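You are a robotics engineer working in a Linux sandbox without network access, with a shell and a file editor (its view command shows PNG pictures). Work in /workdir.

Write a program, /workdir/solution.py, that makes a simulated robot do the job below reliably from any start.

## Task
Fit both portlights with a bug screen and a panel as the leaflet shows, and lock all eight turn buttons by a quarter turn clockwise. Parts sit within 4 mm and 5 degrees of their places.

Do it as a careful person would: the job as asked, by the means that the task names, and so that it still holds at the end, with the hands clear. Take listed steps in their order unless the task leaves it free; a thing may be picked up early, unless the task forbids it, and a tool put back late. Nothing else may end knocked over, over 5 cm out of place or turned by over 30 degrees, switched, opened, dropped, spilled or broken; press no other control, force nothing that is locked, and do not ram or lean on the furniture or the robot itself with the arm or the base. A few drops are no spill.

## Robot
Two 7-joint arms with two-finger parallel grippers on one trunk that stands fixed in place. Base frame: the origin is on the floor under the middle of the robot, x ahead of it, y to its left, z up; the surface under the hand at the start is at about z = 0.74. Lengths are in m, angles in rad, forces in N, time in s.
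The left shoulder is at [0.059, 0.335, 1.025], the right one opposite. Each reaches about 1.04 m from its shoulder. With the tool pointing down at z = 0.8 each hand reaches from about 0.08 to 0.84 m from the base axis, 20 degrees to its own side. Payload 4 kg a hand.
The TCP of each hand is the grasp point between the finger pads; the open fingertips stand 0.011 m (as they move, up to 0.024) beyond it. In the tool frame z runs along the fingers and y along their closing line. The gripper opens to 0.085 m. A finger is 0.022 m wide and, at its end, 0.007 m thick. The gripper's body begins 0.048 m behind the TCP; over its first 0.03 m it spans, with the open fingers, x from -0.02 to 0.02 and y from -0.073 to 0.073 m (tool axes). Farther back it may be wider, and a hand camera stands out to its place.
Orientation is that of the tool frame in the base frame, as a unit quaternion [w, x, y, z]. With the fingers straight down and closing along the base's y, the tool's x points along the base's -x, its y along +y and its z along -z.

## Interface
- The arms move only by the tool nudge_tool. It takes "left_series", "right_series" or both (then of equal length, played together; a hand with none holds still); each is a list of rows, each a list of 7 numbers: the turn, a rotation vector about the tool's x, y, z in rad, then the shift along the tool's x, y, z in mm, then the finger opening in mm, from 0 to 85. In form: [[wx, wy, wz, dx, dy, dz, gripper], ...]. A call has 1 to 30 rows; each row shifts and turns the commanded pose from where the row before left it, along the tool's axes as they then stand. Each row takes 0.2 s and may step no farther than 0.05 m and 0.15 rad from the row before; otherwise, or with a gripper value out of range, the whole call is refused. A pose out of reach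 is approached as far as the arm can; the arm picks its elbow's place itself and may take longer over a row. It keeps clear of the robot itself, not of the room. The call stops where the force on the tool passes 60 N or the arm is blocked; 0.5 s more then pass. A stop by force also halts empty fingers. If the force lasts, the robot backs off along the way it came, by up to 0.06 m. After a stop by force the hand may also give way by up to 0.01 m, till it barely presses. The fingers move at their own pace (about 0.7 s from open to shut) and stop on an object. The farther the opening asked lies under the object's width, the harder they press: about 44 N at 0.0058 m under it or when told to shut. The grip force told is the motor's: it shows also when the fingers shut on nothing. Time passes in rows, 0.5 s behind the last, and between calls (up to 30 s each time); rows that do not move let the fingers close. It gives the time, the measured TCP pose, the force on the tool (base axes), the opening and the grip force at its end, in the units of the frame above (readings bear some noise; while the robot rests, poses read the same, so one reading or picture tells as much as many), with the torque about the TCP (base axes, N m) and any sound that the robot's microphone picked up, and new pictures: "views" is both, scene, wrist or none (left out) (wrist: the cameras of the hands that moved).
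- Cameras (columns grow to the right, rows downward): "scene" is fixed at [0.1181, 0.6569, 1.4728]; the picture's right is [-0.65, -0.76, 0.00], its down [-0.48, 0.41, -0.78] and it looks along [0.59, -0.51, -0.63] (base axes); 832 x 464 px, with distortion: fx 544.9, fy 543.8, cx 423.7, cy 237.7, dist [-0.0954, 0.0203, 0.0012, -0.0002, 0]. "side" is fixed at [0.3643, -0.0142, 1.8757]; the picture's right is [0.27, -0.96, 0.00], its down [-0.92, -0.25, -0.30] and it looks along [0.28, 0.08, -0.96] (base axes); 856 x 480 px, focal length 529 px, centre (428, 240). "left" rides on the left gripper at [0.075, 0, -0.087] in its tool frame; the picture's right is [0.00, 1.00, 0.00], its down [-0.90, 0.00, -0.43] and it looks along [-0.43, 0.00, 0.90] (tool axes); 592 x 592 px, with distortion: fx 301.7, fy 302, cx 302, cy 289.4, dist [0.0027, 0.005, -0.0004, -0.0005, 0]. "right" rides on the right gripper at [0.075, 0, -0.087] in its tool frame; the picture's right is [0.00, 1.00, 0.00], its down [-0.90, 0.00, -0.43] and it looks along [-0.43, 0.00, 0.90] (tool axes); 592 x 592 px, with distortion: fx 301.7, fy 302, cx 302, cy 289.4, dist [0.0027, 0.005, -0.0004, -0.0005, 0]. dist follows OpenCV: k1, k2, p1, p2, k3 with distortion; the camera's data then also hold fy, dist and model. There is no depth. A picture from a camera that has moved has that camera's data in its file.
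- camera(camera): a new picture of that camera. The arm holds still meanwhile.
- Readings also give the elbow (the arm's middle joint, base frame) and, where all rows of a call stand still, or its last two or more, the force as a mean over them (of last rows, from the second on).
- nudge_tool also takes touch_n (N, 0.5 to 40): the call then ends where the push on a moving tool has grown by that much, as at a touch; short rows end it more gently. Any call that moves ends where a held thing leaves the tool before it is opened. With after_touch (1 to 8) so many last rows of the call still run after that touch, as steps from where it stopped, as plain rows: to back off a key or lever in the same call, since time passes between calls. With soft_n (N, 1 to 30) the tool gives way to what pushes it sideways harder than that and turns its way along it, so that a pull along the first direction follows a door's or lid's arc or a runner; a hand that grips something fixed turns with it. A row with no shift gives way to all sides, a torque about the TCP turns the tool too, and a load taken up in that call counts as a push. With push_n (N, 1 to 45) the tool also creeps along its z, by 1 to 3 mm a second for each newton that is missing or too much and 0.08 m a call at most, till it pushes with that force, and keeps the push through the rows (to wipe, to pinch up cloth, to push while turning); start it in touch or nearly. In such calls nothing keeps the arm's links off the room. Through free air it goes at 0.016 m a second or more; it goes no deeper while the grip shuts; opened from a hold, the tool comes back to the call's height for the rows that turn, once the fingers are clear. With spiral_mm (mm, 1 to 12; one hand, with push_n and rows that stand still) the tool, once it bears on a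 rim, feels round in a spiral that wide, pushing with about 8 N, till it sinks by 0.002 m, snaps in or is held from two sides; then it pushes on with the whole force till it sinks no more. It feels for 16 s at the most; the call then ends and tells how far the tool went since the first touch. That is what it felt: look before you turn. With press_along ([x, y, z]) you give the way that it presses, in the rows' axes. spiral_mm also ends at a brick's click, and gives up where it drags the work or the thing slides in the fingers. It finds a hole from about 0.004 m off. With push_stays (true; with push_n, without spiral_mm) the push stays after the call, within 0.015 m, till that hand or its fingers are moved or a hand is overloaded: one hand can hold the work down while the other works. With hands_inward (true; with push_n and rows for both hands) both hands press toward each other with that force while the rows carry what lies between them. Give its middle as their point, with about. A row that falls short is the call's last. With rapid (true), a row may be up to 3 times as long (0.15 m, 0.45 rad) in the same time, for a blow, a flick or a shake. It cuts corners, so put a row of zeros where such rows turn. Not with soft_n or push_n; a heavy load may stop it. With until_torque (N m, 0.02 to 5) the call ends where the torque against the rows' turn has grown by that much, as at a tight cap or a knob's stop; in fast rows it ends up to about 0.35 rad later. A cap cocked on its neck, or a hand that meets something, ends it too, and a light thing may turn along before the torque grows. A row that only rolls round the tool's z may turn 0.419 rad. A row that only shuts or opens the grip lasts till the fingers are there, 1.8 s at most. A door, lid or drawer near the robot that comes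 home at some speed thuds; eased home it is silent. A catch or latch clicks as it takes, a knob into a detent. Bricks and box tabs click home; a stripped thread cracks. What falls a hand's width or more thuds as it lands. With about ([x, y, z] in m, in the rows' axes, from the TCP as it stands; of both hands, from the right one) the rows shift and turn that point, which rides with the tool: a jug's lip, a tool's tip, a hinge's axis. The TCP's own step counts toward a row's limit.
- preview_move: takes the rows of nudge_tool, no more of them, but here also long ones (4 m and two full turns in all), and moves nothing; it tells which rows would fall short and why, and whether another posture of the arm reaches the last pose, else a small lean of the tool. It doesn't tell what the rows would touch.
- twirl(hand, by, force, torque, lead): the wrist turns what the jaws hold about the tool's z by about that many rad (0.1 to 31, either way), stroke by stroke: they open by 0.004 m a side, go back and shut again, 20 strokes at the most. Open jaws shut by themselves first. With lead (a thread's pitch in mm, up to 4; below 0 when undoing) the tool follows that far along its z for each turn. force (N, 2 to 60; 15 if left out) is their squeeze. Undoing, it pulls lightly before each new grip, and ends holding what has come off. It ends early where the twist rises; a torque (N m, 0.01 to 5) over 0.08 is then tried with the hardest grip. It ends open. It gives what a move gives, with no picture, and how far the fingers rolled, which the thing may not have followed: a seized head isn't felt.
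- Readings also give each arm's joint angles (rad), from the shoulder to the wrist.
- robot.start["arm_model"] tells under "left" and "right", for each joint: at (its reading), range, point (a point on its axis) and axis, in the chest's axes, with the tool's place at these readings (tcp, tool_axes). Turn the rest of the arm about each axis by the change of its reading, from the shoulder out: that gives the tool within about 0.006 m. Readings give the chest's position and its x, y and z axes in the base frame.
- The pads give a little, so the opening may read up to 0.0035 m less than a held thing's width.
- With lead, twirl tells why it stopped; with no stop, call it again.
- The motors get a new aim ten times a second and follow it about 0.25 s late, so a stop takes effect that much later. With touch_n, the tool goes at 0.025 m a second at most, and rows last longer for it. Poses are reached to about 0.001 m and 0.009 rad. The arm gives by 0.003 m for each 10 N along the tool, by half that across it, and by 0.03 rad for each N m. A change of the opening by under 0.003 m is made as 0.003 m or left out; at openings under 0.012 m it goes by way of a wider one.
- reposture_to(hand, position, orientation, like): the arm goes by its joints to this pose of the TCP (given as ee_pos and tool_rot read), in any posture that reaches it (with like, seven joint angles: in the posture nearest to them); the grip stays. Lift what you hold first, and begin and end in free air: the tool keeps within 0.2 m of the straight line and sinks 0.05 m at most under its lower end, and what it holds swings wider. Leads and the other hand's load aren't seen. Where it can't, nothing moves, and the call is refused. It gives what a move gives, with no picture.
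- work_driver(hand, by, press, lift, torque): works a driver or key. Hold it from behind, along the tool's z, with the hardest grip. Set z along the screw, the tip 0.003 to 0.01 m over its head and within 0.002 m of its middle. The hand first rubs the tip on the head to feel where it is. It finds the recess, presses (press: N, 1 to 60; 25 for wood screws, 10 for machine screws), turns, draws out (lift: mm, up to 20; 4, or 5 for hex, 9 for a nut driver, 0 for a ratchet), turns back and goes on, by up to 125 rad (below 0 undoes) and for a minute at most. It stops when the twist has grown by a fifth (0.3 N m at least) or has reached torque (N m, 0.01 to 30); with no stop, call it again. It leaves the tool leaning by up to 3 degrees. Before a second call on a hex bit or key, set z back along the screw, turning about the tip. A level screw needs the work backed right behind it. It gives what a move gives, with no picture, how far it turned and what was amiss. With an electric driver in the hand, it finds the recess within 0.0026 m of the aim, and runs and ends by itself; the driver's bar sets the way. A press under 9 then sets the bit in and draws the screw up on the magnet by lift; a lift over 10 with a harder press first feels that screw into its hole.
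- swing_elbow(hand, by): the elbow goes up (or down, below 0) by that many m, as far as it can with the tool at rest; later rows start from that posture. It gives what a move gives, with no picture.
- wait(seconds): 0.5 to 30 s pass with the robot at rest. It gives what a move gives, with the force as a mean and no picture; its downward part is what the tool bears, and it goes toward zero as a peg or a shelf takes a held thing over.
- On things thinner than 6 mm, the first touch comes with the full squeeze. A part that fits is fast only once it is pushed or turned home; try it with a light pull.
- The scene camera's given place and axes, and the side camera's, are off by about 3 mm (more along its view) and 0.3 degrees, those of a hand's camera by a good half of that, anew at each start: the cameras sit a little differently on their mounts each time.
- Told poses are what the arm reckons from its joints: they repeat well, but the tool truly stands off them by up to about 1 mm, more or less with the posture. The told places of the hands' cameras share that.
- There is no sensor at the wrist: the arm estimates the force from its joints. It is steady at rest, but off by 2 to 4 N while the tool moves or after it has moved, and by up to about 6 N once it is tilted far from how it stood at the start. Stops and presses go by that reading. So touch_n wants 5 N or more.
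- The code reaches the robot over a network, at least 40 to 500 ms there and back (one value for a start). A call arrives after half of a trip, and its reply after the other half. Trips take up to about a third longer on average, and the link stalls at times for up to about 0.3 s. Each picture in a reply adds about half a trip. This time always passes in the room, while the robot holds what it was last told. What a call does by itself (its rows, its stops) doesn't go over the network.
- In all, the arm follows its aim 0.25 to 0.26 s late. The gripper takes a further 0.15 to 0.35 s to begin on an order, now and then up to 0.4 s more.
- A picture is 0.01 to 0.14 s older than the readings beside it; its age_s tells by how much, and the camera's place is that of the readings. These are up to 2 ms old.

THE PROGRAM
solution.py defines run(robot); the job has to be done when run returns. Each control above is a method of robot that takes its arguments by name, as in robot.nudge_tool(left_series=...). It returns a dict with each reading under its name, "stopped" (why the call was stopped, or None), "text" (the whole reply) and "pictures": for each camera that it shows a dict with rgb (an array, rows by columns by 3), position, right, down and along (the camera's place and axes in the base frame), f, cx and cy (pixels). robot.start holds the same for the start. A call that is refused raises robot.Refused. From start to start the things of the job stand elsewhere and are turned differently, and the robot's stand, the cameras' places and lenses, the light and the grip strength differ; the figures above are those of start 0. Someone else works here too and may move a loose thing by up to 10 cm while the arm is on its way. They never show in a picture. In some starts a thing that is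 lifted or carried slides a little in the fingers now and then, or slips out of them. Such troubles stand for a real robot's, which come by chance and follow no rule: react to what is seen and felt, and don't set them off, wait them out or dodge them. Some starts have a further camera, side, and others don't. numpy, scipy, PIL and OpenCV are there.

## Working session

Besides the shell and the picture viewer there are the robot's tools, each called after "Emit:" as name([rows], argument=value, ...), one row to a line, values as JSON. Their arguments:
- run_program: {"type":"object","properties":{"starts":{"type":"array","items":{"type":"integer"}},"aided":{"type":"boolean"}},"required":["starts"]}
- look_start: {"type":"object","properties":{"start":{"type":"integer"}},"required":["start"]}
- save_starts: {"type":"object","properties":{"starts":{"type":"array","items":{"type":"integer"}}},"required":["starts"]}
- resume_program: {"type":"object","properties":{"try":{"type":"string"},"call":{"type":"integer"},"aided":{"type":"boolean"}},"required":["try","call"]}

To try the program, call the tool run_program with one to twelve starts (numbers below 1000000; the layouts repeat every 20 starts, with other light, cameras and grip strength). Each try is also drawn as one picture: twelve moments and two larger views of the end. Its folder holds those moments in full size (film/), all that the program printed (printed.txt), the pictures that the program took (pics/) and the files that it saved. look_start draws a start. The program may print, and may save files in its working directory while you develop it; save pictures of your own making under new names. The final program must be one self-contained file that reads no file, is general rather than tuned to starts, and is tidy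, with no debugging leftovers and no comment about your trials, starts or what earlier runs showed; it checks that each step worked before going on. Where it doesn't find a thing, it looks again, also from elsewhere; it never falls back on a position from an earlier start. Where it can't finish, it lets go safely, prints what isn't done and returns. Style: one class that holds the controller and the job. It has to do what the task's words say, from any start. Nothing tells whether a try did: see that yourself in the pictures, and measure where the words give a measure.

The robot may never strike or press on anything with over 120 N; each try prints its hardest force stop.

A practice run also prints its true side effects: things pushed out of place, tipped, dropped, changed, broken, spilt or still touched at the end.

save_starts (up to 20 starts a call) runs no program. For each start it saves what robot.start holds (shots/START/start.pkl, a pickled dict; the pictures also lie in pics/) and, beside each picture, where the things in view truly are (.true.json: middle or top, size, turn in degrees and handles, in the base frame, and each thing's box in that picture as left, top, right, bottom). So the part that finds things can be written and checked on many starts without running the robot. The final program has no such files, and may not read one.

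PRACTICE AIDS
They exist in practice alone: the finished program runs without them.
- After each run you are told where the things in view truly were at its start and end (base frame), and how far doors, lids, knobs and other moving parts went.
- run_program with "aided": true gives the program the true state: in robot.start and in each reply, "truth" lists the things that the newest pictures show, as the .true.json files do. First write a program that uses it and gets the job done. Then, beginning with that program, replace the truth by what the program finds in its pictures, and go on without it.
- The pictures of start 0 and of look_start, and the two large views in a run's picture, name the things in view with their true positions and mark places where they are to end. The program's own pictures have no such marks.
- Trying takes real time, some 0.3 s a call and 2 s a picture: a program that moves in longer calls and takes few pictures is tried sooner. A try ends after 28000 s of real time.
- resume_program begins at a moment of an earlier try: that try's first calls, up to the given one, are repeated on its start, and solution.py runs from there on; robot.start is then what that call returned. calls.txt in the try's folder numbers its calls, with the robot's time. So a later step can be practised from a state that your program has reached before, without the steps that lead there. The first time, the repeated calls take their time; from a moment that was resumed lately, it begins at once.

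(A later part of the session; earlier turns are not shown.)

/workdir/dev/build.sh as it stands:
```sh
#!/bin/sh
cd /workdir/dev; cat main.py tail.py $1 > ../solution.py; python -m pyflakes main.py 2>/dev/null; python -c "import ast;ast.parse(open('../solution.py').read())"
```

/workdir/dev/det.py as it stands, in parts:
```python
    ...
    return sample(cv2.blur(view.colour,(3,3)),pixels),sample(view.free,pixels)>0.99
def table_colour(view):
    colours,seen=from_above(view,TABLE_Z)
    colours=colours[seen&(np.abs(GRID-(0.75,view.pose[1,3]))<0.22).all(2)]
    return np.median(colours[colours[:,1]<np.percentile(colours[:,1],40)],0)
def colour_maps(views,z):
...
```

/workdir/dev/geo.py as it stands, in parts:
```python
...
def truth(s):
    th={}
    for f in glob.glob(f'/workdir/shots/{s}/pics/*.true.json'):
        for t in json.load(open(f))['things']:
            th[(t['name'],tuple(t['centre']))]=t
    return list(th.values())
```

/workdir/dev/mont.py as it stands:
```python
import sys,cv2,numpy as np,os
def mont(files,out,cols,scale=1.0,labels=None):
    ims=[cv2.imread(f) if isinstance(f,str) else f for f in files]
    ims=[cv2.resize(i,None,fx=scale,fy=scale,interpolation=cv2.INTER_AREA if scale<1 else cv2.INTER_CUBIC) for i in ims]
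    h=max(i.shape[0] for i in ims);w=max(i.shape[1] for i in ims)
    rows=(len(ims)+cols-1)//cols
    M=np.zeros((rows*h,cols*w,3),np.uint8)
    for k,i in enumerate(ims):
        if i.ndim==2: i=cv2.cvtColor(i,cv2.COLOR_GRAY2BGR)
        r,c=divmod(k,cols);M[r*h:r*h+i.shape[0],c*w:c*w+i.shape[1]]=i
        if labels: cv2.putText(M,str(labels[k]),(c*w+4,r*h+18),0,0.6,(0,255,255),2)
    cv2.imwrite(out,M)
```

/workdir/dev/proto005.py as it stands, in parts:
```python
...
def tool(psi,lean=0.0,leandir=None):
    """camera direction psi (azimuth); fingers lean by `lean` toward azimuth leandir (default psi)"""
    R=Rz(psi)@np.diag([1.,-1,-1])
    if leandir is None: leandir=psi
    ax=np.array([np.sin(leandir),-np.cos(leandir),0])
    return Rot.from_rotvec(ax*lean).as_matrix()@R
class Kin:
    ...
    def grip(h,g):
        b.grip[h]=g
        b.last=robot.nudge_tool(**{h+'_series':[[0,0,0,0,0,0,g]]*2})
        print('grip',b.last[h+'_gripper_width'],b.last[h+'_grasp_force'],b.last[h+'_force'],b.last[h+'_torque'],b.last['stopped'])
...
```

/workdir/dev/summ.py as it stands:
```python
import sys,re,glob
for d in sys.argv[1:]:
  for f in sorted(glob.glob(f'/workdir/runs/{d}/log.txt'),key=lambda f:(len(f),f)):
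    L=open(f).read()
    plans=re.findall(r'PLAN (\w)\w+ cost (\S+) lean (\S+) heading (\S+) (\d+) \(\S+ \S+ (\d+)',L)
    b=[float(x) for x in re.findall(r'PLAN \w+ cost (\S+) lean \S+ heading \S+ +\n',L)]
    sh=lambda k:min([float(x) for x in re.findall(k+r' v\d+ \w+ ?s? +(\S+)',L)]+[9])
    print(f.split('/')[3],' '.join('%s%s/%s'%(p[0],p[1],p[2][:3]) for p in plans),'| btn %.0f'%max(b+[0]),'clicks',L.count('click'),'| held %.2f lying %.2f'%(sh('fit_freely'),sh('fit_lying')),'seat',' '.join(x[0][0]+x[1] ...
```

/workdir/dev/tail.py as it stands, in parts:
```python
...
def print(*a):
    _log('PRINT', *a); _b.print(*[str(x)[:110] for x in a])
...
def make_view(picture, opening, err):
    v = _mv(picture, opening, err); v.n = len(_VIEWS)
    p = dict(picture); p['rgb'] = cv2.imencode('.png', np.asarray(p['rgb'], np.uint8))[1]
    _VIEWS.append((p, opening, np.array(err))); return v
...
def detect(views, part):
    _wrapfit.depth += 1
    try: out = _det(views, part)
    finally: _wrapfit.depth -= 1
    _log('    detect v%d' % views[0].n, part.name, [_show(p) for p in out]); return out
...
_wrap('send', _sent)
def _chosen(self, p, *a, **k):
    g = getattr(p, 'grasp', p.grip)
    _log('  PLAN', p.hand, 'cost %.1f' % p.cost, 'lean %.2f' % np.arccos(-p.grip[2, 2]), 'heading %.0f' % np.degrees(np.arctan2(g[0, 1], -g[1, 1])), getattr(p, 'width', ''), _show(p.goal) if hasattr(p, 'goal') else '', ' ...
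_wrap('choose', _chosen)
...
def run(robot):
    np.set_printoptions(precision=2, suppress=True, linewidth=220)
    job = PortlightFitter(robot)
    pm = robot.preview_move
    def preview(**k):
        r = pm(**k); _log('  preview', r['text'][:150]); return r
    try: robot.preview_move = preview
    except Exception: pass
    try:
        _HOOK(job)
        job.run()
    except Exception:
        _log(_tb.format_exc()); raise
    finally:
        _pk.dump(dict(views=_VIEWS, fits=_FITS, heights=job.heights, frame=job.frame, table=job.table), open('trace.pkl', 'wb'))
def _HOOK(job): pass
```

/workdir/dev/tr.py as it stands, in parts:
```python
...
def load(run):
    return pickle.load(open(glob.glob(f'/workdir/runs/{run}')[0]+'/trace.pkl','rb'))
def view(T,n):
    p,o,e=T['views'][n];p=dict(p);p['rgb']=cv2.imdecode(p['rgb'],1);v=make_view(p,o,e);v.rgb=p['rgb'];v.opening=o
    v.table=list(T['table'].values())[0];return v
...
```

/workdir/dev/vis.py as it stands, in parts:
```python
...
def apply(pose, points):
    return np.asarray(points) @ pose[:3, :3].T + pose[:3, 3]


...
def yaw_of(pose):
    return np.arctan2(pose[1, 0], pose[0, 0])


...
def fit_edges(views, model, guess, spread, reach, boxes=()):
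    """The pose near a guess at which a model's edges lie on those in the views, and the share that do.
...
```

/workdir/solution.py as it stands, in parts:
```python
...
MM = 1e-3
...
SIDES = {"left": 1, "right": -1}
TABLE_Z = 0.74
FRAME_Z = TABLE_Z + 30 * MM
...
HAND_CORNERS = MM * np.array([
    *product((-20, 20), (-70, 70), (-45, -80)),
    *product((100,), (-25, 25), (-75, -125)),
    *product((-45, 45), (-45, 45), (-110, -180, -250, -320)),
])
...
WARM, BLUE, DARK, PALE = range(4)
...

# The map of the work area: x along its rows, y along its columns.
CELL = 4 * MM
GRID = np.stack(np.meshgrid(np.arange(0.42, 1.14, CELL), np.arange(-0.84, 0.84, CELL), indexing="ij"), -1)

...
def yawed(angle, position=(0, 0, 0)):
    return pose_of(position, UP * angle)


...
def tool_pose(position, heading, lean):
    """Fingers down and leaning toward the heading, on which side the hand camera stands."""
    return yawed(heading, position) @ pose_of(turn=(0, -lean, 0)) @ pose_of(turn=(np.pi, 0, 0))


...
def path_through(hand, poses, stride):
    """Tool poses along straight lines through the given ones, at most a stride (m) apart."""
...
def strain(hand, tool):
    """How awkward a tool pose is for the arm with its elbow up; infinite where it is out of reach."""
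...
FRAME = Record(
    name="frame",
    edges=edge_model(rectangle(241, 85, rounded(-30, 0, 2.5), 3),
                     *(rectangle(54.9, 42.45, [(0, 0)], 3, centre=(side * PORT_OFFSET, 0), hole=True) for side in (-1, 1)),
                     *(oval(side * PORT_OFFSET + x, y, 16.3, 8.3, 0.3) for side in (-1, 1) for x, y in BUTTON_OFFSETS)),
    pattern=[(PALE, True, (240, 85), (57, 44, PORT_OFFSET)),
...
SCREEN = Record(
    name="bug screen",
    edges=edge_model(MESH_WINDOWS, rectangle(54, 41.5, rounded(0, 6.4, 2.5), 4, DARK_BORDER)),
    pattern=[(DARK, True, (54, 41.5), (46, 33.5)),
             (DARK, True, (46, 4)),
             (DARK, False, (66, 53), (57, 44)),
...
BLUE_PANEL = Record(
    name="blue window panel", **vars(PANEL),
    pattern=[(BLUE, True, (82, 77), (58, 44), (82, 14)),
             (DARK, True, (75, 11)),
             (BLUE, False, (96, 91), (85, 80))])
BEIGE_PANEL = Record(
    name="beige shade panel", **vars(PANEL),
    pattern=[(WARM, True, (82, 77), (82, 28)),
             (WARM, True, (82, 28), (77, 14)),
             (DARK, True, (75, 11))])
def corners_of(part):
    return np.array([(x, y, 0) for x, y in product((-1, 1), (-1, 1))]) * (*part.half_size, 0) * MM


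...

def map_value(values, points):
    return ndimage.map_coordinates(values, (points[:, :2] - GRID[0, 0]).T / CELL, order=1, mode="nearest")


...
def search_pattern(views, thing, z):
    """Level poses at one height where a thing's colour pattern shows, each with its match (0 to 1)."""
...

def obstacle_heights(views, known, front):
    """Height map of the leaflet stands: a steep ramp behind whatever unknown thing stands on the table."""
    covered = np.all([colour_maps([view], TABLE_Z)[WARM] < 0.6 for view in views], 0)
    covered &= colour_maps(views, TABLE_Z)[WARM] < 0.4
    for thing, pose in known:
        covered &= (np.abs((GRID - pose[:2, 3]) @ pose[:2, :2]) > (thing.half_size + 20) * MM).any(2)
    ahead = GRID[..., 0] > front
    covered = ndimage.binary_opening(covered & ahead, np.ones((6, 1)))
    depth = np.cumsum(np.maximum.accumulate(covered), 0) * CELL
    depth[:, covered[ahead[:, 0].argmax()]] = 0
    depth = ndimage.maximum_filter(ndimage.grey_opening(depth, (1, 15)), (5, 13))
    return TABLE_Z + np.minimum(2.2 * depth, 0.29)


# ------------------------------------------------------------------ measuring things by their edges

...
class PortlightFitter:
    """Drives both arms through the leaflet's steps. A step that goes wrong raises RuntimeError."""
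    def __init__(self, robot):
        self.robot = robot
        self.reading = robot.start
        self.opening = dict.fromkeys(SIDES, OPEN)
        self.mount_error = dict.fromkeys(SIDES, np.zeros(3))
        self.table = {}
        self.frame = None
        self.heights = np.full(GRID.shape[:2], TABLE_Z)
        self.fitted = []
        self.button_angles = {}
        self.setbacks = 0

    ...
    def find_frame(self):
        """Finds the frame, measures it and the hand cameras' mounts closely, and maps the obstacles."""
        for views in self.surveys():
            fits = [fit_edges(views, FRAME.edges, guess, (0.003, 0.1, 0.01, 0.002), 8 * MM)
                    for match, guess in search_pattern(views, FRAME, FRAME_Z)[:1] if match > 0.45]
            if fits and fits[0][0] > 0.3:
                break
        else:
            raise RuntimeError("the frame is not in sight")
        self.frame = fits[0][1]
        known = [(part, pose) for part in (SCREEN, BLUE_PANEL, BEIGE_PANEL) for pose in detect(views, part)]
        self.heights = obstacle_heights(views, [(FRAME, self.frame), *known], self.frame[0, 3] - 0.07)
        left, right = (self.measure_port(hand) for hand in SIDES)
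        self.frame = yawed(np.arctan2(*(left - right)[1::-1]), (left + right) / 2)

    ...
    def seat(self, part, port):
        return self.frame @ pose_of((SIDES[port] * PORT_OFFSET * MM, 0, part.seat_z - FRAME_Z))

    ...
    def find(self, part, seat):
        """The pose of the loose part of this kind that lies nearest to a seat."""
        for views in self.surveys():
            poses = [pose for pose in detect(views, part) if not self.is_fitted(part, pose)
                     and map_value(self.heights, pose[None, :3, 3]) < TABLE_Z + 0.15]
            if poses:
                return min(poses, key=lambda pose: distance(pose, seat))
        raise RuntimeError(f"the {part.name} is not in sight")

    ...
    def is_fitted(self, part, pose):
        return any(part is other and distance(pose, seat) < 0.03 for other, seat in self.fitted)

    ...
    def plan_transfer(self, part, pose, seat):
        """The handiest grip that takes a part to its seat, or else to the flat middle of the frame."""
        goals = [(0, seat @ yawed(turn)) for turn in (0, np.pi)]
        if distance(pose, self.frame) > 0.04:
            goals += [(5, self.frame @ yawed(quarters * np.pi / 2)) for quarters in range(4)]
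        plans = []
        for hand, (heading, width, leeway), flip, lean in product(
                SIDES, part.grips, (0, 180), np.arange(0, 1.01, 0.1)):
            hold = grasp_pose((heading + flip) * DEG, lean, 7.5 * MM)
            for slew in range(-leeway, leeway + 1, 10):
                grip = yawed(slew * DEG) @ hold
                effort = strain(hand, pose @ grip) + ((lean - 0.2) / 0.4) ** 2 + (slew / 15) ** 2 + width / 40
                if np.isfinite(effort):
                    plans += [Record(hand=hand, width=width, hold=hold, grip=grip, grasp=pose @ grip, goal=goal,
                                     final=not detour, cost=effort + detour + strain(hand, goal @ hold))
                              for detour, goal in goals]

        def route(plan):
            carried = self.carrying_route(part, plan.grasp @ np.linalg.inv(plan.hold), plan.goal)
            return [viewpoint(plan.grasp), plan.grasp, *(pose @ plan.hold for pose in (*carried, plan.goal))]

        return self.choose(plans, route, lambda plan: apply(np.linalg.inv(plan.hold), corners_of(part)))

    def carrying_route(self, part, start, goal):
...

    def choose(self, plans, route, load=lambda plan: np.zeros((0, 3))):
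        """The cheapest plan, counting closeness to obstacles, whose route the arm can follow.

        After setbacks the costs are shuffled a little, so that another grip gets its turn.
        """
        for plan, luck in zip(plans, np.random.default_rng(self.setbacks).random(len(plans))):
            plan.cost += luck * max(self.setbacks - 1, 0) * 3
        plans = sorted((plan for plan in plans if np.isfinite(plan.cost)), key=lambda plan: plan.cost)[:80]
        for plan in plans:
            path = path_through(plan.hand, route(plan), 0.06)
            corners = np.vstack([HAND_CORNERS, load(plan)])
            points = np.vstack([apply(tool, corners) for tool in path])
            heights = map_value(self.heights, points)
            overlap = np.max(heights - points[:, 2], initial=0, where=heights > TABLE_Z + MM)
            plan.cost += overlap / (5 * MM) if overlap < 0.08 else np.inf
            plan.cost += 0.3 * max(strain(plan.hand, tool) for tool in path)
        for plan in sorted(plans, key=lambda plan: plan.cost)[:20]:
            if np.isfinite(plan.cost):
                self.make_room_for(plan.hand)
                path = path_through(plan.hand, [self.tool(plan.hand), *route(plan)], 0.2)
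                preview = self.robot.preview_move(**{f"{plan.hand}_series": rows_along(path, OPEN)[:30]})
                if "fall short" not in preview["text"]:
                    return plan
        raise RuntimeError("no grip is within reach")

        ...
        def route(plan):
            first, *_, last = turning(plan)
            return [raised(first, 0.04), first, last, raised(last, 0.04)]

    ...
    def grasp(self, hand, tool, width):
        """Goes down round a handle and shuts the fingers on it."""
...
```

Emit:
run_program(starts=[8,3,5,12,13])

```text
start 8: the program ran to its end; ended at 482 s after 187 calls; force stops 0; side effects: none; picture: runs/010_start8/film.png
truly, at the start (base frame, m): bug screen middle [0.953, 0.325, 0.75], turned -79.0 degrees; blue window panel middle [0.618, -0.291, 0.753], turned -85.0 degrees; bug screen middle [0.799, -0.328, 0.75], turned 78.0 degrees; beige shade panel middle [0.657, 0.436, 0.753], turned -83.0 degrees; second portlight turn button middle [0.599, 0.17, 0.782], turned to 0.0 degrees (shut 0.0, open 90.0); sixth portlight turn button middle [0.599, -0.13, 0.782], turned to 0.0 degrees (shut 0.0, open 90.0); first portlight turn button middle [0.599, 0.27, 0.782], turned to 0.0 degrees (shut 0.0, open 90.0); fifth portlight turn button middle [0.599, -0.03, 0.782], turned to 0.0 degrees (shut 0.0, open 90.0); eighth portlight turn button middle [0.721, -0.13, 0.782], turned to 0.0 degrees (shut 0.0, open 90.0); fourth portlight turn button middle [0.721, 0.17, 0.782], turned to 0.0 degrees (shut 0.0, open 90.0); seventh portlight turn button middle [0.721, -0.03, 0.782], turned to 0.0 degrees (shut 0.0, open 90.0); third portlight turn button middle [0.721, 0.27, 0.782], turned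 to 0.0 degrees (shut 0.0, open 90.0)
truly, at the end (base frame, m): bug screen middle [0.661, 0.22, 0.757], turned -90.0 degrees; blue window panel middle [0.66, 0.219, 0.783], turned -90.0 degrees; bug screen middle [0.66, -0.08, 0.757], turned 90.0 degrees; beige shade panel middle [0.661, -0.082, 0.783], turned -90.0 degrees; white kit box left lid wing middle [0.607, -0.678, 0.741], turned to 0.0 degrees (shut 90.0, open 0.0); first portlight turn button middle [0.599, 0.27, 0.782], turned to 90.0 degrees (shut 0.0, open 90.0); white kit box lid flap middle [0.71, -0.596, 0.741], turned to 0.0 degrees (shut 90.0, open 0.0); white kit box left back ear middle [0.596, -0.771, 0.741], turned to 0.0 degrees (shut 90.0, open 0.0)
truly, parts that move: second portlight turn button turns from 0 (shut) to 90 (open) degrees: 0 at the start, 0 to 90 on the way, 90 at the end; sixth portlight turn button turns from 0 (shut) to 90 (open) degrees: 0 at the start, 0 to 90 on the way, 90 at the end; first portlight turn button turns from 0 (shut) to 90 (open) degrees: 0 at the start, 0 to 90 on the way, 90 at the end; fifth portlight turn button turns from 0 (shut) to 90 (open) degrees: 0 at the start, 0 to 90 on the way, 90 at the end; eighth portlight turn button turns from 0 (shut) to 90 (open) degrees: 0 at the start, 0 to 90 on the way, 90 at the end; fourth portlight turn button turns from 0 (shut) to 90 (open) degrees: 0 at the start, 0 to 90 on the way, 90 at the end; seventh portlight turn button turns from 0 (shut) to 90 (open) degrees: 0 at the start, 0 to 90 on the way, 90 at the end; third portlight turn button turns from 0 (shut) to 90 (open) degrees: 0 at the start, 0 to 90 on the way, 90 at the end
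Could not fit the left bug screen this time: the bug screen is no longer where it was.
All done.

start 3: the program ran to its end; ended at 391 s after 175 calls; force stops 0; side effects: none; picture: runs/010_start3/film.png
truly, at the start (base frame, m): bug screen middle [0.896, 0.433, 0.75], turned 37.0 degrees; blue window panel middle [0.621, -0.373, 0.753], turned -94.0 degrees; bug screen middle [0.896, -0.268, 0.75], turned 172.0 degrees; beige shade panel middle [0.647, 0.398, 0.753], turned -91.0 degrees; sixth portlight turn button middle [0.599, -0.13, 0.782], turned to 0.0 degrees (shut 0.0, open 90.0); fifth portlight turn button middle [0.599, -0.03, 0.782], turned to 0.0 degrees (shut 0.0, open 90.0); eighth portlight turn button middle [0.721, -0.13, 0.782], turned to 0.0 degrees (shut 0.0, open 90.0); seventh portlight turn button middle [0.721, -0.03, 0.782], turned to 0.0 degrees (shut 0.0, open 90.0)
truly, at the end (base frame, m): bug screen middle [0.661, 0.221, 0.757], turned 90.0 degrees; blue window panel middle [0.66, 0.221, 0.783], turned -90.0 degrees; bug screen middle [0.659, -0.08, 0.757], turned -90.0 degrees; beige shade panel middle [0.66, -0.081, 0.783], turned -90.0 degrees; white kit box left lid wing middle [0.607, -0.678, 0.741], turned to 0.0 degrees (shut 90.0, open 0.0); first portlight turn button middle [0.599, 0.27, 0.782], turned to 90.0 degrees (shut 0.0, open 90.0); white kit box lid flap middle [0.71, -0.596, 0.741], turned to 0.0 degrees (shut 90.0, open 0.0); white kit box left back ear middle [0.596, -0.771, 0.741], turned to 0.0 degrees (shut 90.0, open 0.0); white kit box lid middle [0.71, -0.681, 0.741], turned to 0.0 degrees (shut 90.0, open 0.0)
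truly, parts that move: sixth portlight turn button turns from 0 (shut) to 90 (open) degrees: 0 at the start, 0 to 90 on the way, 90 at the end; fifth portlight turn button turns from 0 (shut) to 90 (open) degrees: 0 at the start, 0 to 90 on the way, 90 at the end; eighth portlight turn button turns from 0 (shut) to 90 (open) degrees: 0 at the start, 0 to 90 on the way, 90 at the end; seventh portlight turn button turns from 0 (shut) to 90 (open) degrees: 0 at the start, 0 to 90 on the way, 90 at the end; first portlight turn button turns from 0 (shut) to 90 (open) degrees: 0 at the start, 0 to 90 on the way, 90 at the end; third portlight turn button turns from 0 (shut) to 90 (open) degrees: 0 at the start, 0 to 90 on the way, 90 at the end; fourth portlight turn button turns from 0 (shut) to 90 (open) degrees: 0 at the start, 0 to 90 on the way, 90 at the end; second portlight turn button turns from 0 (shut) to 90 (open) degrees: 0 at the start, 0 to 90 on the way, 90 at the end
All done.

start 5: the program ran to its end; ended at 405 s after 167 calls; force stops 0; side effects: none; picture: runs/010_start5/film.png
truly, at the start (base frame, m): bug screen middle [0.889, 0.387, 0.75], turned 177.0 degrees; blue window panel middle [0.654, -0.386, 0.753], turned 161.0 degrees; bug screen middle [0.854, -0.339, 0.75], turned 20.0 degrees; beige shade panel middle [0.679, 0.427, 0.753], turned -143.0 degrees; second portlight turn button middle [0.599, 0.17, 0.782], turned to 0.0 degrees (shut 0.0, open 90.0); sixth portlight turn button middle [0.599, -0.13, 0.782], turned to 0.0 degrees (shut 0.0, open 90.0); first portlight turn button middle [0.599, 0.27, 0.782], turned to 0.0 degrees (shut 0.0, open 90.0); fifth portlight turn button middle [0.599, -0.03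, 0.782], turned to 0.0 degrees (shut 0.0, open 90.0); eighth portlight turn button middle [0.721, -0.13, 0.782], turned to 0.0 degrees (shut 0.0, open 90.0); fourth portlight turn button middle [0.721, 0.17, 0.782], turned to 0.0 degrees (shut 0.0, open 90.0); third portlight turn button middle [0.721, 0.27, 0.782], turned to 0.0 degrees (shut 0.0, open 90.0); seventh portlight turn button middle [0.721, -0.03, 0.782], turned to 0.0 degrees (shut 0.0, open 90.0)
truly, at the end (base frame, m): bug screen middle [0.661, 0.219, 0.757], turned 90.0 degrees; blue window panel middle [0.661, 0.22, 0.783], turned -90.0 degrees; bug screen middle [0.659, -0.081, 0.757], turned 90.0 degrees; beige shade panel middle [0.66, -0.081, 0.783], turned -90.0 degrees; white kit box left lid wing middle [0.607, -0.678, 0.741], turned to 0.0 degrees (shut 90.0, open 0.0); first portlight turn button middle [0.599, 0.27, 0.782], turned to 90.0 degrees (shut 0.0, open 90.0); white kit box lid flap middle [0.71, -0.596, 0.741], turned to 0.0 degrees (shut 90.0, open 0.0); white kit box left back ear middle [0.596, -0.771, 0.741], turned to 0.0 degrees (shut 90.0, open 0.0)
truly, parts that move: second portlight turn button turns from 0 (shut) to 90 (open) degrees: 0 at the start, 0 to 90 on the way, 90 at the end; sixth portlight turn button turns from 0 (shut) to 90 (open) degrees: 0 at the start, 0 to 90 on the way, 90 at the end; first portlight turn button turns from 0 (shut) to 90 (open) degrees: 0 at the start, 0 to 90 on the way, 90 at the end; fifth portlight turn button turns from 0 (shut) to 90 (open) degrees: 0 at the start, 0 to 90 on the way, 90 at the end; eighth portlight turn button turns from 0 (shut) to 90 (open) degrees: 0 at the start, 0 to 90 on the way, 90 at the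 end; fourth portlight turn button turns from 0 (shut) to 90 (open) degrees: 0 at the start, 0 to 90 on the way, 90 at the end; third portlight turn button turns from 0 (shut) to 90 (open) degrees: 0 at the start, 0 to 90 on the way, 90 at the end; seventh portlight turn button turns from 0 (shut) to 90 (open) degrees: 0 at the start, 0 to 90 on the way, 90 at the end
All done.

start 12: the program ran to its end; ended at 259 s after 70 calls; force stops 0; side effects: none; picture: runs/010_start12/film.png
truly, at the start (base frame, m): bug screen middle [0.93, 0.451, 0.75], turned 150.0 degrees; blue window panel middle [0.61, -0.384, 0.753], turned 11.0 degrees; bug screen middle [0.819, -0.203, 0.75], turned -19.0 degrees; beige shade panel middle [0.66, 0.408, 0.753], turned -95.0 degrees; sixth portlight turn button middle [0.599, -0.13, 0.782], turned to 0.0 degrees (shut 0.0, open 90.0); first portlight turn button middle [0.599, 0.27, 0.782], turned to 0.0 degrees (shut 0.0, open 90.0); fifth portlight turn button middle [0.599, -0.03, 0.782], turned to 0.0 degrees (shut 0.0, open 90.0); second portlight turn button middle [0.599, 0.17, 0.782], turned to 0.0 degrees (shut 0.0, open 90.0); eighth portlight turn button middle [0.721, -0.13, 0.782], turned to 0.0 degrees (shut 0.0, open 90.0); third portlight turn button middle [0.721, 0.27, 0.782], turned to 0.0 degrees (shut 0.0, open 90.0); seventh portlight turn button middle [0.721, -0.03, 0.782], turned to 0.0 degrees (shut 0.0, open 90.0); fourth portlight turn button middle [0.721, 0.17, 0.782], turned to 0.0 degrees (shut 0.0, open 90.0); portlight leaflet middle [0.876, 0.16, 0.873], turned -92.0 degrees
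truly, at the end (base frame, m): bug screen middle [0.93, 0.451, 0.75], turned 150.0 degrees; blue window panel middle [0.61, -0.384, 0.753], turned 11.0 degrees; bug screen middle [0.661, 0.22, 0.757], turned 90.0 degrees; beige shade panel middle [0.66, 0.408, 0.753], turned -95.0 degrees; white kit box left lid wing middle [0.607, -0.678, 0.741], turned to 0.0 degrees (shut 90.0, open 0.0); first portlight turn button middle [0.599, 0.27, 0.782], turned to 0.0 degrees (shut 0.0, open 90.0); white kit box lid flap middle [0.71, -0.596, 0.741], turned to 0.0 degrees (shut 90.0, open 0.0); white kit box left back ear middle [0.596, -0.771, 0.741], turned to 0.0 degrees (shut 90.0, open 0.0)
truly, parts that move: sixth portlight turn button turns from 0 (shut) to 90 (open) degrees: 0 at the start, 0 to 0 on the way, 0 at the end; first portlight turn button turns from 0 (shut) to 90 (open) degrees: 0 at the start, 0 to 0 on the way, 0 at the end; fifth portlight turn button turns from 0 (shut) to 90 (open) degrees: 0 at the start, 0 to 0 on the way, 0 at the end; second portlight turn button turns from 0 (shut) to 90 (open) degrees: 0 at the start, 0 to 0 on the way, 0 at the end; eighth portlight turn button turns from 0 (shut) to 90 (open) degrees: 0 at the start, 0 to 0 on the way, 0 at the end; third portlight turn button turns from 0 (shut) to 90 (open) degrees: 0 at the start, 0 to 0 on the way, 0 at the end; seventh portlight turn button turns from 0 (shut) to 90 (open) degrees: 0 at the start, 0 to 0 on the way, 0 at the end; fourth portlight turn button turns from 0 (shut) to 90 (open) degrees: 0 at the start, 0 to 0 on the way, 0 at the end
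Could not fit the left bug screen this time: no grip is within reach.
Could not fit the left bug screen this time: no grip is within reach.
Could not fit the right bug screen this time: no grip is within reach.
Could not fit the right bug screen this time: no grip is within reach.
Could not fit the right bug screen this time: no grip is within reach.
Could not fit the right bug screen this time: no grip is within reach.
Could not fit the right bug screen this time: no grip is within reach.
Could not fit the right bug screen this time: no grip is within reach.
Could not fit the right bug screen this time: no grip is within reach.
Could not fit the right bug screen this time: no grip is within reach.
Not done: fit the right bug screen; fit the blue window panel; lock left button 1; lock left button 2; lock le

start 13: the program ran to its end; ended at 474 s after 181 calls; force stops 0; side effects: none; picture: runs/010_start13/film.png
truly, at the start (base frame, m): bug screen middle [0.846, 0.198, 0.75], turned 89.0 degrees; blue window panel middle [0.658, -0.442, 0.753], turned -101.0 degrees; bug screen middle [0.839, -0.493, 0.75], turned -1.0 degrees; beige shade panel middle [0.605, 0.27, 0.753], turned -89.0 degrees; first portlight turn button middle [0.599, 0.12, 0.782], turned to 0.0 degrees (shut 0.0, open 90.0); second portlight turn button middle [0.599, 0.02, 0.782], turned to 0.0 degrees (shut 0.0, open 90.0); sixth portlight turn button middle [0.599, -0.28, 0.782], turned to 0.0 degrees (shut 0.0, open 90.0); fifth portlight turn button middle [0.599, -0.18, 0.782], turned to 0.0 degrees (shut 0.0, open 90.0); third portlight turn button middle [0.721, 0.12, 0.782], turned to 0.0 degrees (shut 0.0, open 90.0); fourth portlight turn button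 middle [0.721, 0.02, 0.782], turned to 0.0 degrees (shut 0.0, open 90.0); eighth portlight turn button middle [0.721, -0.28, 0.782], turned to 0.0 degrees (shut 0.0, open 90.0); seventh portlight turn button middle [0.721, -0.18, 0.782], turned to 0.0 degrees (shut 0.0, open 90.0)
truly, at the end (base frame, m): bug screen middle [0.661, 0.069, 0.757], turned 90.0 degrees; blue window panel middle [0.661, 0.07, 0.783], turned -90.0 degrees; bug screen middle [0.66, -0.231, 0.757], turned 90.0 degrees; beige shade panel middle [0.66, -0.231, 0.783], turned -90.0 degrees; sixth portlight turn button middle [0.599, -0.28, 0.782], turned to 90.0 degrees (shut 0.0, open 90.0)
truly, parts that move: first portlight turn button turns from 0 (shut) to 90 (open) degrees: 0 at the start, 0 to 90 on the way, 90 at the end; second portlight turn button turns from 0 (shut) to 90 (open) degrees: 0 at the start, 0 to 90 on the way, 90 at the end; sixth portlight turn button turns from 0 (shut) to 90 (open) degrees: 0 at the start, 0 to 90 on the way, 90 at the end; fifth portlight turn button turns from 0 (shut) to 90 (open) degrees: 0 at the start, 0 to 90 on the way, 90 at the end; third portlight turn button turns from 0 (shut) to 90 (open) degrees: 0 at the start, 0 to 90 on the way, 90 at the end; fourth portlight turn button turns from 0 (shut) to 90 (open) degrees: 0 at the start, 0 to 90 on the way, 90 at the end; eighth portlight turn button turns from 0 (shut) to 90 (open) degrees: 0 at the start, 0 to 90 on the way, 90 at the end; seventh portlight turn button turns from 0 (shut) to 90 (open) degrees: 0 at the start, 0 to 90 on the way, 90 at the end
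Could not fit the beige shade panel this time: the beige shade panel is no longer where it was.
All done.
```

```bash
cd /workdir/dev; python summ.py '010_*'; grep -E "detect|PLAN|preview" ../runs/010_start12/log.txt | cut -c1-200 | head -16; cat > t25.py <<'EOF'
from tr import *
T=load('010_start12')
H=T['heights'];vs=[view(T,0),view(T,1)];vs[1].table=T['table']['right']
w=colour_maps(vs,0.74)[WARM]
im=np.uint8(np.dstack([w*160,w*160,np.maximum(w*160*(H<0.741),(H>0.741)*(120+(H-0.74)*450))]))[::-1,::-1]
sc=cv2.imread('../shots/12/pics/000_side.png')
mont([cv2.resize(im,None,fx=1.6,fy=1.6),cv2.resize(sc,None,fx=0.78,fy=0.78)],'m1.png',2,1)
EOF
python t25.py
```

```text
010_start3 l2.0/0.6 r1.7/0.5 r3.4/0.7 l0.4/0.3 | btn 3 clicks 8 | held 0.78 lying 0.71 seat T.63 T.64 stops 1 short 0
010_start5 l1.3/0.5 r0.8/0.4 r2.4/0.6 l0.4/0.3 | btn 3 clicks 8 | held 0.83 lying 0.75 seat T.54 T.86 stops 3 short 0
010_start8 l9.8/0.7 l9.5/0.6 r1.0/0.3 l2.3/0.7 l0.4/0.3 | btn 3 clicks 8 | held 0.76 lying 0.36 seat T.69 T.74 stops 2 short 0
010_start12 r3.6/0.6 | btn 0 clicks 0 | held 0.87 lying 0.96 seat T.82 stops 0 short 0
010_start13 l21.4/0.8 r0.7/0.4 r0.4/0.3 r2.3/0.7 l3.3/0.8 | btn 6 clicks 8 | held 0.88 lying 0.45 seat T.75 T.81 stops 4 short 0
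    detect v0 bug screen ['(821.3 -201.4 732.2 | 0.0 -0.6 161.1)', '(927.4 451.2 739.5 | 0.1 -0.0 150.2)']
    detect v0 blue window panel ['(608.5 -382.7 738.2 | 0.0 0.0 10.8)']
    detect v0 beige shade panel ['(657.6 407.9 739.9 | -0.0 0.0 84.7)']
    detect v8 bug screen ['(819.0 -203.5 739.3 | 0.1 -0.1 160.9)', '(916.1 446.6 755.0 | 0.7 -1.9 150.9)']
    detect v10 bug screen ['(819.1 -203.4 739.3 | 0.1 -0.1 160.9)', '(930.1 451.9 739.5 | 0.1 -0.0 150.2)']
    detect v12 bug screen ['(819.4 -201.9 739.3 | -0.0 -0.1 161.2)']
  preview every row is in reach
  PLAN right cost 3.6 lean 0.60 heading -19 14 (659.8 219.8 746.3 | 0.0 0.0 -90.0) slew 0
    detect v21 bug screen ['(659.5 220.0 766.6 | -1.0 0.2 90.0)', '(930.0 451.6 739.5 | 0.1 -0.0 149.9)']
    detect v23 bug screen ['(659.6 219.9 766.4 | -1.0 0.4 90.0)', '(930.2 451.5 739.4 | 0.1 -0.1 150.0)']
    detect v25 bug screen ['(663.9 223.9 749.7 | -3.3 7.9 88.6)']
    detect v27 bug screen ['(931.0 450.8 739.5 | 0.0 -0.1 150.0)', '(663.1 220.3 753.3 | -3.3 7.6 88.4)']
    detect v29 bug screen ['(660.6 222.1 762.9 | -1.7 0.7 89.4)']
    detect v31 bug screen ['(930.8 450.4 739.5 | 0.0 -0.1 150.0)', '(662.7 221.1 751.7 | -2.5 7.5 88.8)']
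    detect v33 bug screen ['(930.7 450.3 739.5 | 0.0 -0.1 150.1)', '(662.6 220.6 752.7 | -2.8 7.6 88.6)']
    detect v35 bug screen ['(930.8 450.2 739.5 | 0.0 -0.1 150.0)', '(662.6 220.6 752.7 | -2.8 7.6 88.6)']
```

View /workdir/dev/m1.png

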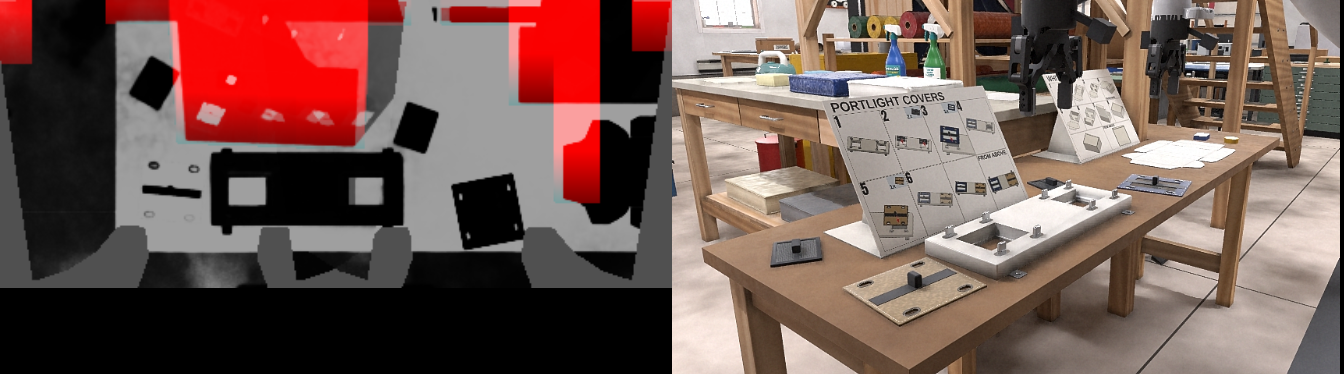

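```bash
cd /workdir/dev && python - <<'EOF'
import geo
for s in range(20):
    t=geo.truth(s)
    print(s,[(x['name'][:6],x['centre'],[round(v,3) for v in x.get('size',[])],x.get('turn_deg',x.get('turn'))) for x in t if 'leaflet' in x['name']],[x['centre'][:2] for x in t if 'screen' in x['name']])
print([x for x in geo.truth(12) if 'leaflet' in x['name']][0])
EOF
```

```text
0 [] [[0.872, 0.474], [0.966, -0.261]]
1 [] [[0.825, 0.335], [0.866, -0.327]]
2 [] [[0.852, 0.325], [0.839, -0.418]]
3 [] [[0.896, 0.433], [0.896, -0.268]]
4 [] [[0.886, 0.374], [0.834, -0.275]]
5 [] [[0.889, 0.387], [0.854, -0.339]]
6 [] [[0.86, 0.289], [0.84, -0.393]]
7 [] [[0.823, 0.339], [0.925, -0.3]]
8 [] [[0.953, 0.325], [0.799, -0.328]]
9 [] [[0.914, 0.126], [0.805, -0.508]]
10 [] [[0.848, 0.276], [0.829, -0.378]]
11 [] [[0.934, 0.316], [0.823, -0.368]]
12 [('portli', [0.876, 0.16, 0.873], [0.42, 0.193, 0.265], None)] [[0.93, 0.451], [0.819, -0.203]]
13 [] [[0.846, 0.198], [0.839, -0.493]]
14 [] [[0.833, 0.445], [0.909, -0.232]]
15 [] [[0.826, 0.208], [0.864, -0.436]]
16 [] [[0.92, 0.366], [0.932, -0.301]]
17 [] [[0.896, 0.446], [0.899, -0.335]]
18 [] [[0.876, 0.393], [0.92, -0.295]]
19 [] [[0.849, 0.282], [0.836, -0.472]]
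{'name': 'portlight leaflet', 'centre': [0.876, 0.16, 0.873], 'size': [0.42, 0.193, 0.265], 'yaw': -92.0, 'tilt': 0, 'foot_top_z': [0.74, 1.005], 'box': [23, 382, 373, 598]}
```

```bash
cd /workdir/dev && python - <<'EOF'
s=open('main.py').read()
def rep(a,b,n=1):
    global s
    assert s.count(a)>=1,a
    s=s.replace(a,b)
a=s.index('def map_value(');b=s.index('def table_colour(')
s=s[:a]+s[b:]
a=s.index('def obstacle_heights(');b=s.index('# ------------------------------------------------------------------ measuring things by their edges')
s=s[:a]+'''def map_clearance(views, known, front):
    """Distance from the leaflet stands over the map and its levels; below 0 inside them.

    Whatever unknown thing stands on the table beyond x = front is taken for the foot of a steep ramp.
    """
    covered = np.all([colour_maps([view], TABLE_Z)[WARM] < 0.6 for view in views], 0)
    covered &= colour_maps(views, TABLE_Z)[WARM] < 0.4
    for thing, pose in known:
        covered &= (np.abs((GRID - pose[:2, 3]) @ pose[:2, :2]) > (thing.half_size + 20) * MM).any(2)
    ahead = GRID[..., 0] > front
    covered = ndimage.binary_opening(covered & ahead, np.ones((6, 1)))
    depth = np.cumsum(np.maximum.accumulate(covered), 0) * CELL
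    depth[:, covered[ahead[:, 0].argmax()]] = 0
    heights = np.minimum(2.2 * ndimage.grey_opening(depth, (1, 15)), 0.28)
    solid = np.arange(0, 0.34, LEVEL) < heights[..., None]
    solid[-1, -1, 0] = True
    outside, inside = (ndimage.distance_transform_edt(space, (CELL, CELL, LEVEL)) for space in (~solid, solid))
    return outside - inside


'''+s[b:]
rep("CELL = 4 * MM\n","CELL, LEVEL = 4 * MM, 10 * MM\n")
rep("# The map of the work area: x along its rows, y along its columns.","# The map of the work area: x along its rows, y along its columns, and levels over the table.")
rep("        self.heights = np.full(GRID.shape[:2], TABLE_Z)\n","        self.clearances = None\n")
rep("self.heights = obstacle_heights(","self.clearances = map_clearance(")
rep('''            poses = [pose for pose in detect(views, part) if not self.is_fitted(part, pose)
                     and map_value(self.heights, pose[None, :3, 3]) < TABLE_Z + 0.15]
''','''            poses = [pose for pose in detect(views, part)
                     if not self.is_fitted(part, pose) and self.clearance([pose], np.zeros((1, 3))) > -0.02]
''')
a=s.index('        for plan in plans:\n            path = path_through(plan.hand, route(plan), 0.06)');b=s.index('        for plan in sorted(plans, key=lambda plan: plan.cost)[:20]')
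s=s[:a]+'''        for plan in plans:
            path = path_through(plan.hand, [self.tool(plan.hand), *route(plan)], 0.04)
            gaps = np.array([self.clearance(path, HAND_CORNERS), load_clearance(plan)])
            plan.cost += np.square(np.maximum(0.03 - gaps, 0) / 0.01).sum() if gaps[0] > -0.02 else np.inf
            plan.cost += 0.3 * max(strain(plan.hand, tool) for tool in path)
'''+s[b:]
rep("def choose(self, plans, route, load=lambda plan: np.zeros((0, 3))):","def choose(self, plans, route, load_clearance=lambda plan: 1):")
rep('''        return self.choose(plans, route, lambda plan: apply(np.linalg.inv(plan.hold), corners_of(part)))
''','''        def load_clearance(plan):
            path = path_through(plan.hand, route(plan)[1:], 0.04)
            return self.clearance(path, apply(np.linalg.inv(plan.hold), corners_of(part)))

        return self.choose(plans, route, load_clearance)
''')
rep('''    def choose(self''','''    def clearance(self, path, corners):
        """The least distance from the obstacles of corners that ride along a path."""
        points = np.vstack([apply(pose, corners) for pose in path])
        cells = (points - (*GRID[0, 0], TABLE_Z)) / (CELL, CELL, LEVEL)
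        return ndimage.map_coordinates(self.clearances, cells.T, order=1, mode="nearest").min()

    def choose(self''')
rep("plan.cost)[:80]","plan.cost)[:200]")
rep('''    *product((-20, 20), (-70, 70), (-45, -80)),
    *product((100,), (-25, 25), (-75, -125)),
''','''    *product((-20, 20), (-70, 70), (-45, -80)),
    *product((60, 100), (-25, 25), (-75, -125)),
''')
open('main.py','w').write(s)
t=open('tail.py').read()
t=t.replace("heights=job.heights","clear=None if job.clearances is None else np.float16(job.clearances)")
t=t.replace("def _chosen(self, p, *a, **k):","def _chosen(self, p, plans, route, load=lambda p: 1):")
t=t.replace("if hasattr(p, 'hold') else '')","if hasattr(p, 'hold') else '', 'gap %.0f %.0f' % (1000 * self.clearance(path_through(p.hand, [self.tool(p.hand), *route(p)], 0.04), HAND_CORNERS), 1000 * load(p)))")
open('tail.py','w').write(t)
EOF
cat > plan.py <<'EOF'
from tr import *
import time,geo
class Fake:
    Refused=KeyError
    def preview_move(self,**k): return {'text':'ok'}
def job_for(views,table=None):
    r=Fake();r.start={};j=PortlightFitter(r)
    m,g=search_pattern(views,FRAME,FRAME_Z)[0];e,f=fit_edges(views,FRAME.edges,g,(0.003,0.1,0.01,0.002),8*MM)
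    j.frame=yawed(yaw_of(f),(*f[:2,3],FRAME_Z))
    known=[(p,q) for p in(SCREEN,BLUE_PANEL,BEIGE_PANEL) for q in detect(views,p)]
    j.clearances=map_clearance(views,[(FRAME,f),*known],f[0,3]-0.07)
    j.tool=lambda h:tool_pose((0.54,0.33*SIDES[h],1.08),0,0.6);j.make_room_for=lambda h:None
    ch=j.choose
    def choose(plans,route,load=lambda p:1):
        p=ch(plans,route,load);p.gap=(j.clearance(path_through(p.hand,[j.tool(p.hand),*route(p)],0.04),HAND_CORNERS)*1e3,load(p)*1e3);return p
    j.choose=choose
    return j,known
def desc(p): return '%s c%.1f l%.1f h%.0f w%d%s gap %.0f/%.0f'%(p.hand[0],p.cost,np.arccos(-p.grip[2,2]),np.degrees(np.arctan2(p.grasp[0,1],-p.grasp[1,1])),p.width,'' if p.final else ' RELAY',*p.gap)
def survey(run):
    if run.startswith('006'):
        r=pickle.load(open(f'../runs/{run}/survey.pkl','rb'));vs=[make_view(r['pictures'][h],85,np.zeros(3)) for h in SIDES]
    else:
        T=load(run);vs=[view(T,0),view(T,1)]
    for v in vs:v.table=table_colour(v)
    return vs
if __name__=='__main__':
  for run in sys.argv[1:]:
    t0=time.time();j,known=job_for(survey(run));t1=time.time();o=[]
    for part,pose in known:
        if part is SCREEN:
            pose=yawed(yaw_of(pose),(*pose[:2,3],TABLE_Z))
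            try:o.append('(%.2f %.2f) '%tuple(pose[:2,3])+desc(j.plan_transfer(part,pose,j.seat(part,'left' if pose[1,3]>0 else 'right'))))
            except RuntimeError as e:o.append(str(e))
    print(run,' | '.join(o),'%.0fs %.0fs'%(t1-t0,time.time()-t1))
EOF
python plan.py 010_start12 010_start13 009_start0 006_start{1,2,3,4,5,6,7,8,9,10}
```

```text
010_start12 (0.82 -0.20) r c0.6 l0.4 h-19 w14 gap 73/75 | (0.93 0.45) l c7.3 l0.8 h-20 w14 gap 20/14 10s 1s
010_start13 (0.85 0.20) l c3.5 l0.5 h-1 w36 gap 16/27 | (0.84 -0.49) r c0.6 l0.4 h-1 w14 gap 66/71 12s 1s
009_start0 (0.97 -0.26) r c7.2 l0.8 h27 w14 gap 100/56 | (0.88 0.48) l c3.3 l0.4 h12 w36 gap 55/68 12s 0s
006_start1 (0.87 -0.33) r c1.8 l0.6 h36 w14 gap 72/42 | (0.82 0.33) l c0.7 l0.4 h43 w14 gap 54/70 12s 1s
006_start2 (0.84 -0.42) r c1.3 l0.4 h-16 w36 gap 34/49 | (0.85 0.32) l c0.6 l0.4 h6 w14 gap 78/76 11s 1s
006_start3 (0.90 -0.27) r c1.7 l0.5 h-8 w14 gap 59/83 | (0.89 0.43) l c1.9 l0.6 h27 w14 gap 66/92 11s 1s
006_start4 (0.89 0.37) l c3.9 l0.4 h17 w36 gap 36/47 | (0.83 -0.28) r c1.1 l0.4 h28 w36 gap 97/65 10s 1s
006_start5 (0.86 -0.34) r c0.8 l0.4 h20 w14 gap 72/85 | (0.89 0.39) l c1.2 l0.5 h-3 w14 gap 67/64 10s 1s
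006_start6 (0.84 -0.39) r c0.6 l0.4 h-15 w14 gap 50/69 | (0.86 0.29) l c2.1 l0.5 h35 w14 gap 54/83 10s 1s
006_start7 (0.93 -0.30) r c4.7 l0.6 h5 w36 gap 70/77 | (0.82 0.34) l c1.0 l0.3 h13 w36 gap 43/41 10s 0s
006_start8 (0.80 -0.33) r c1.0 l0.3 h-12 w36 gap 61/39 | (0.96 0.32) l c9.3 l0.7 h11 w36 RELAY gap 59/73 10s 1s
006_start9 (0.81 -0.51) r c0.5 l0.3 h-2 w14 gap 47/40 | (0.92 0.12) l c8.3 l0.7 h-44 w36 gap 99/59 10s 1s
006_start10 (0.83 -0.38) r c1.1 l0.4 h6 w36 gap 67/37 | (0.85 0.28) l c1.2 l0.4 h-14 w36 gap 114/81 10s 1s
```

```bash
cd /workdir/dev && ./build.sh && cp main.py main_v2.py && sed -i 's/    print(f.split/    gap=min([float(x) for x in re.findall(r"gap (\\S+)",L)]+[999])\n    print(f.split/; s/,.short.,L.count(.fall short.))/,"short",L.count("fall short"),"gap",gap)/' summ.py
```

```text
(no output)
```

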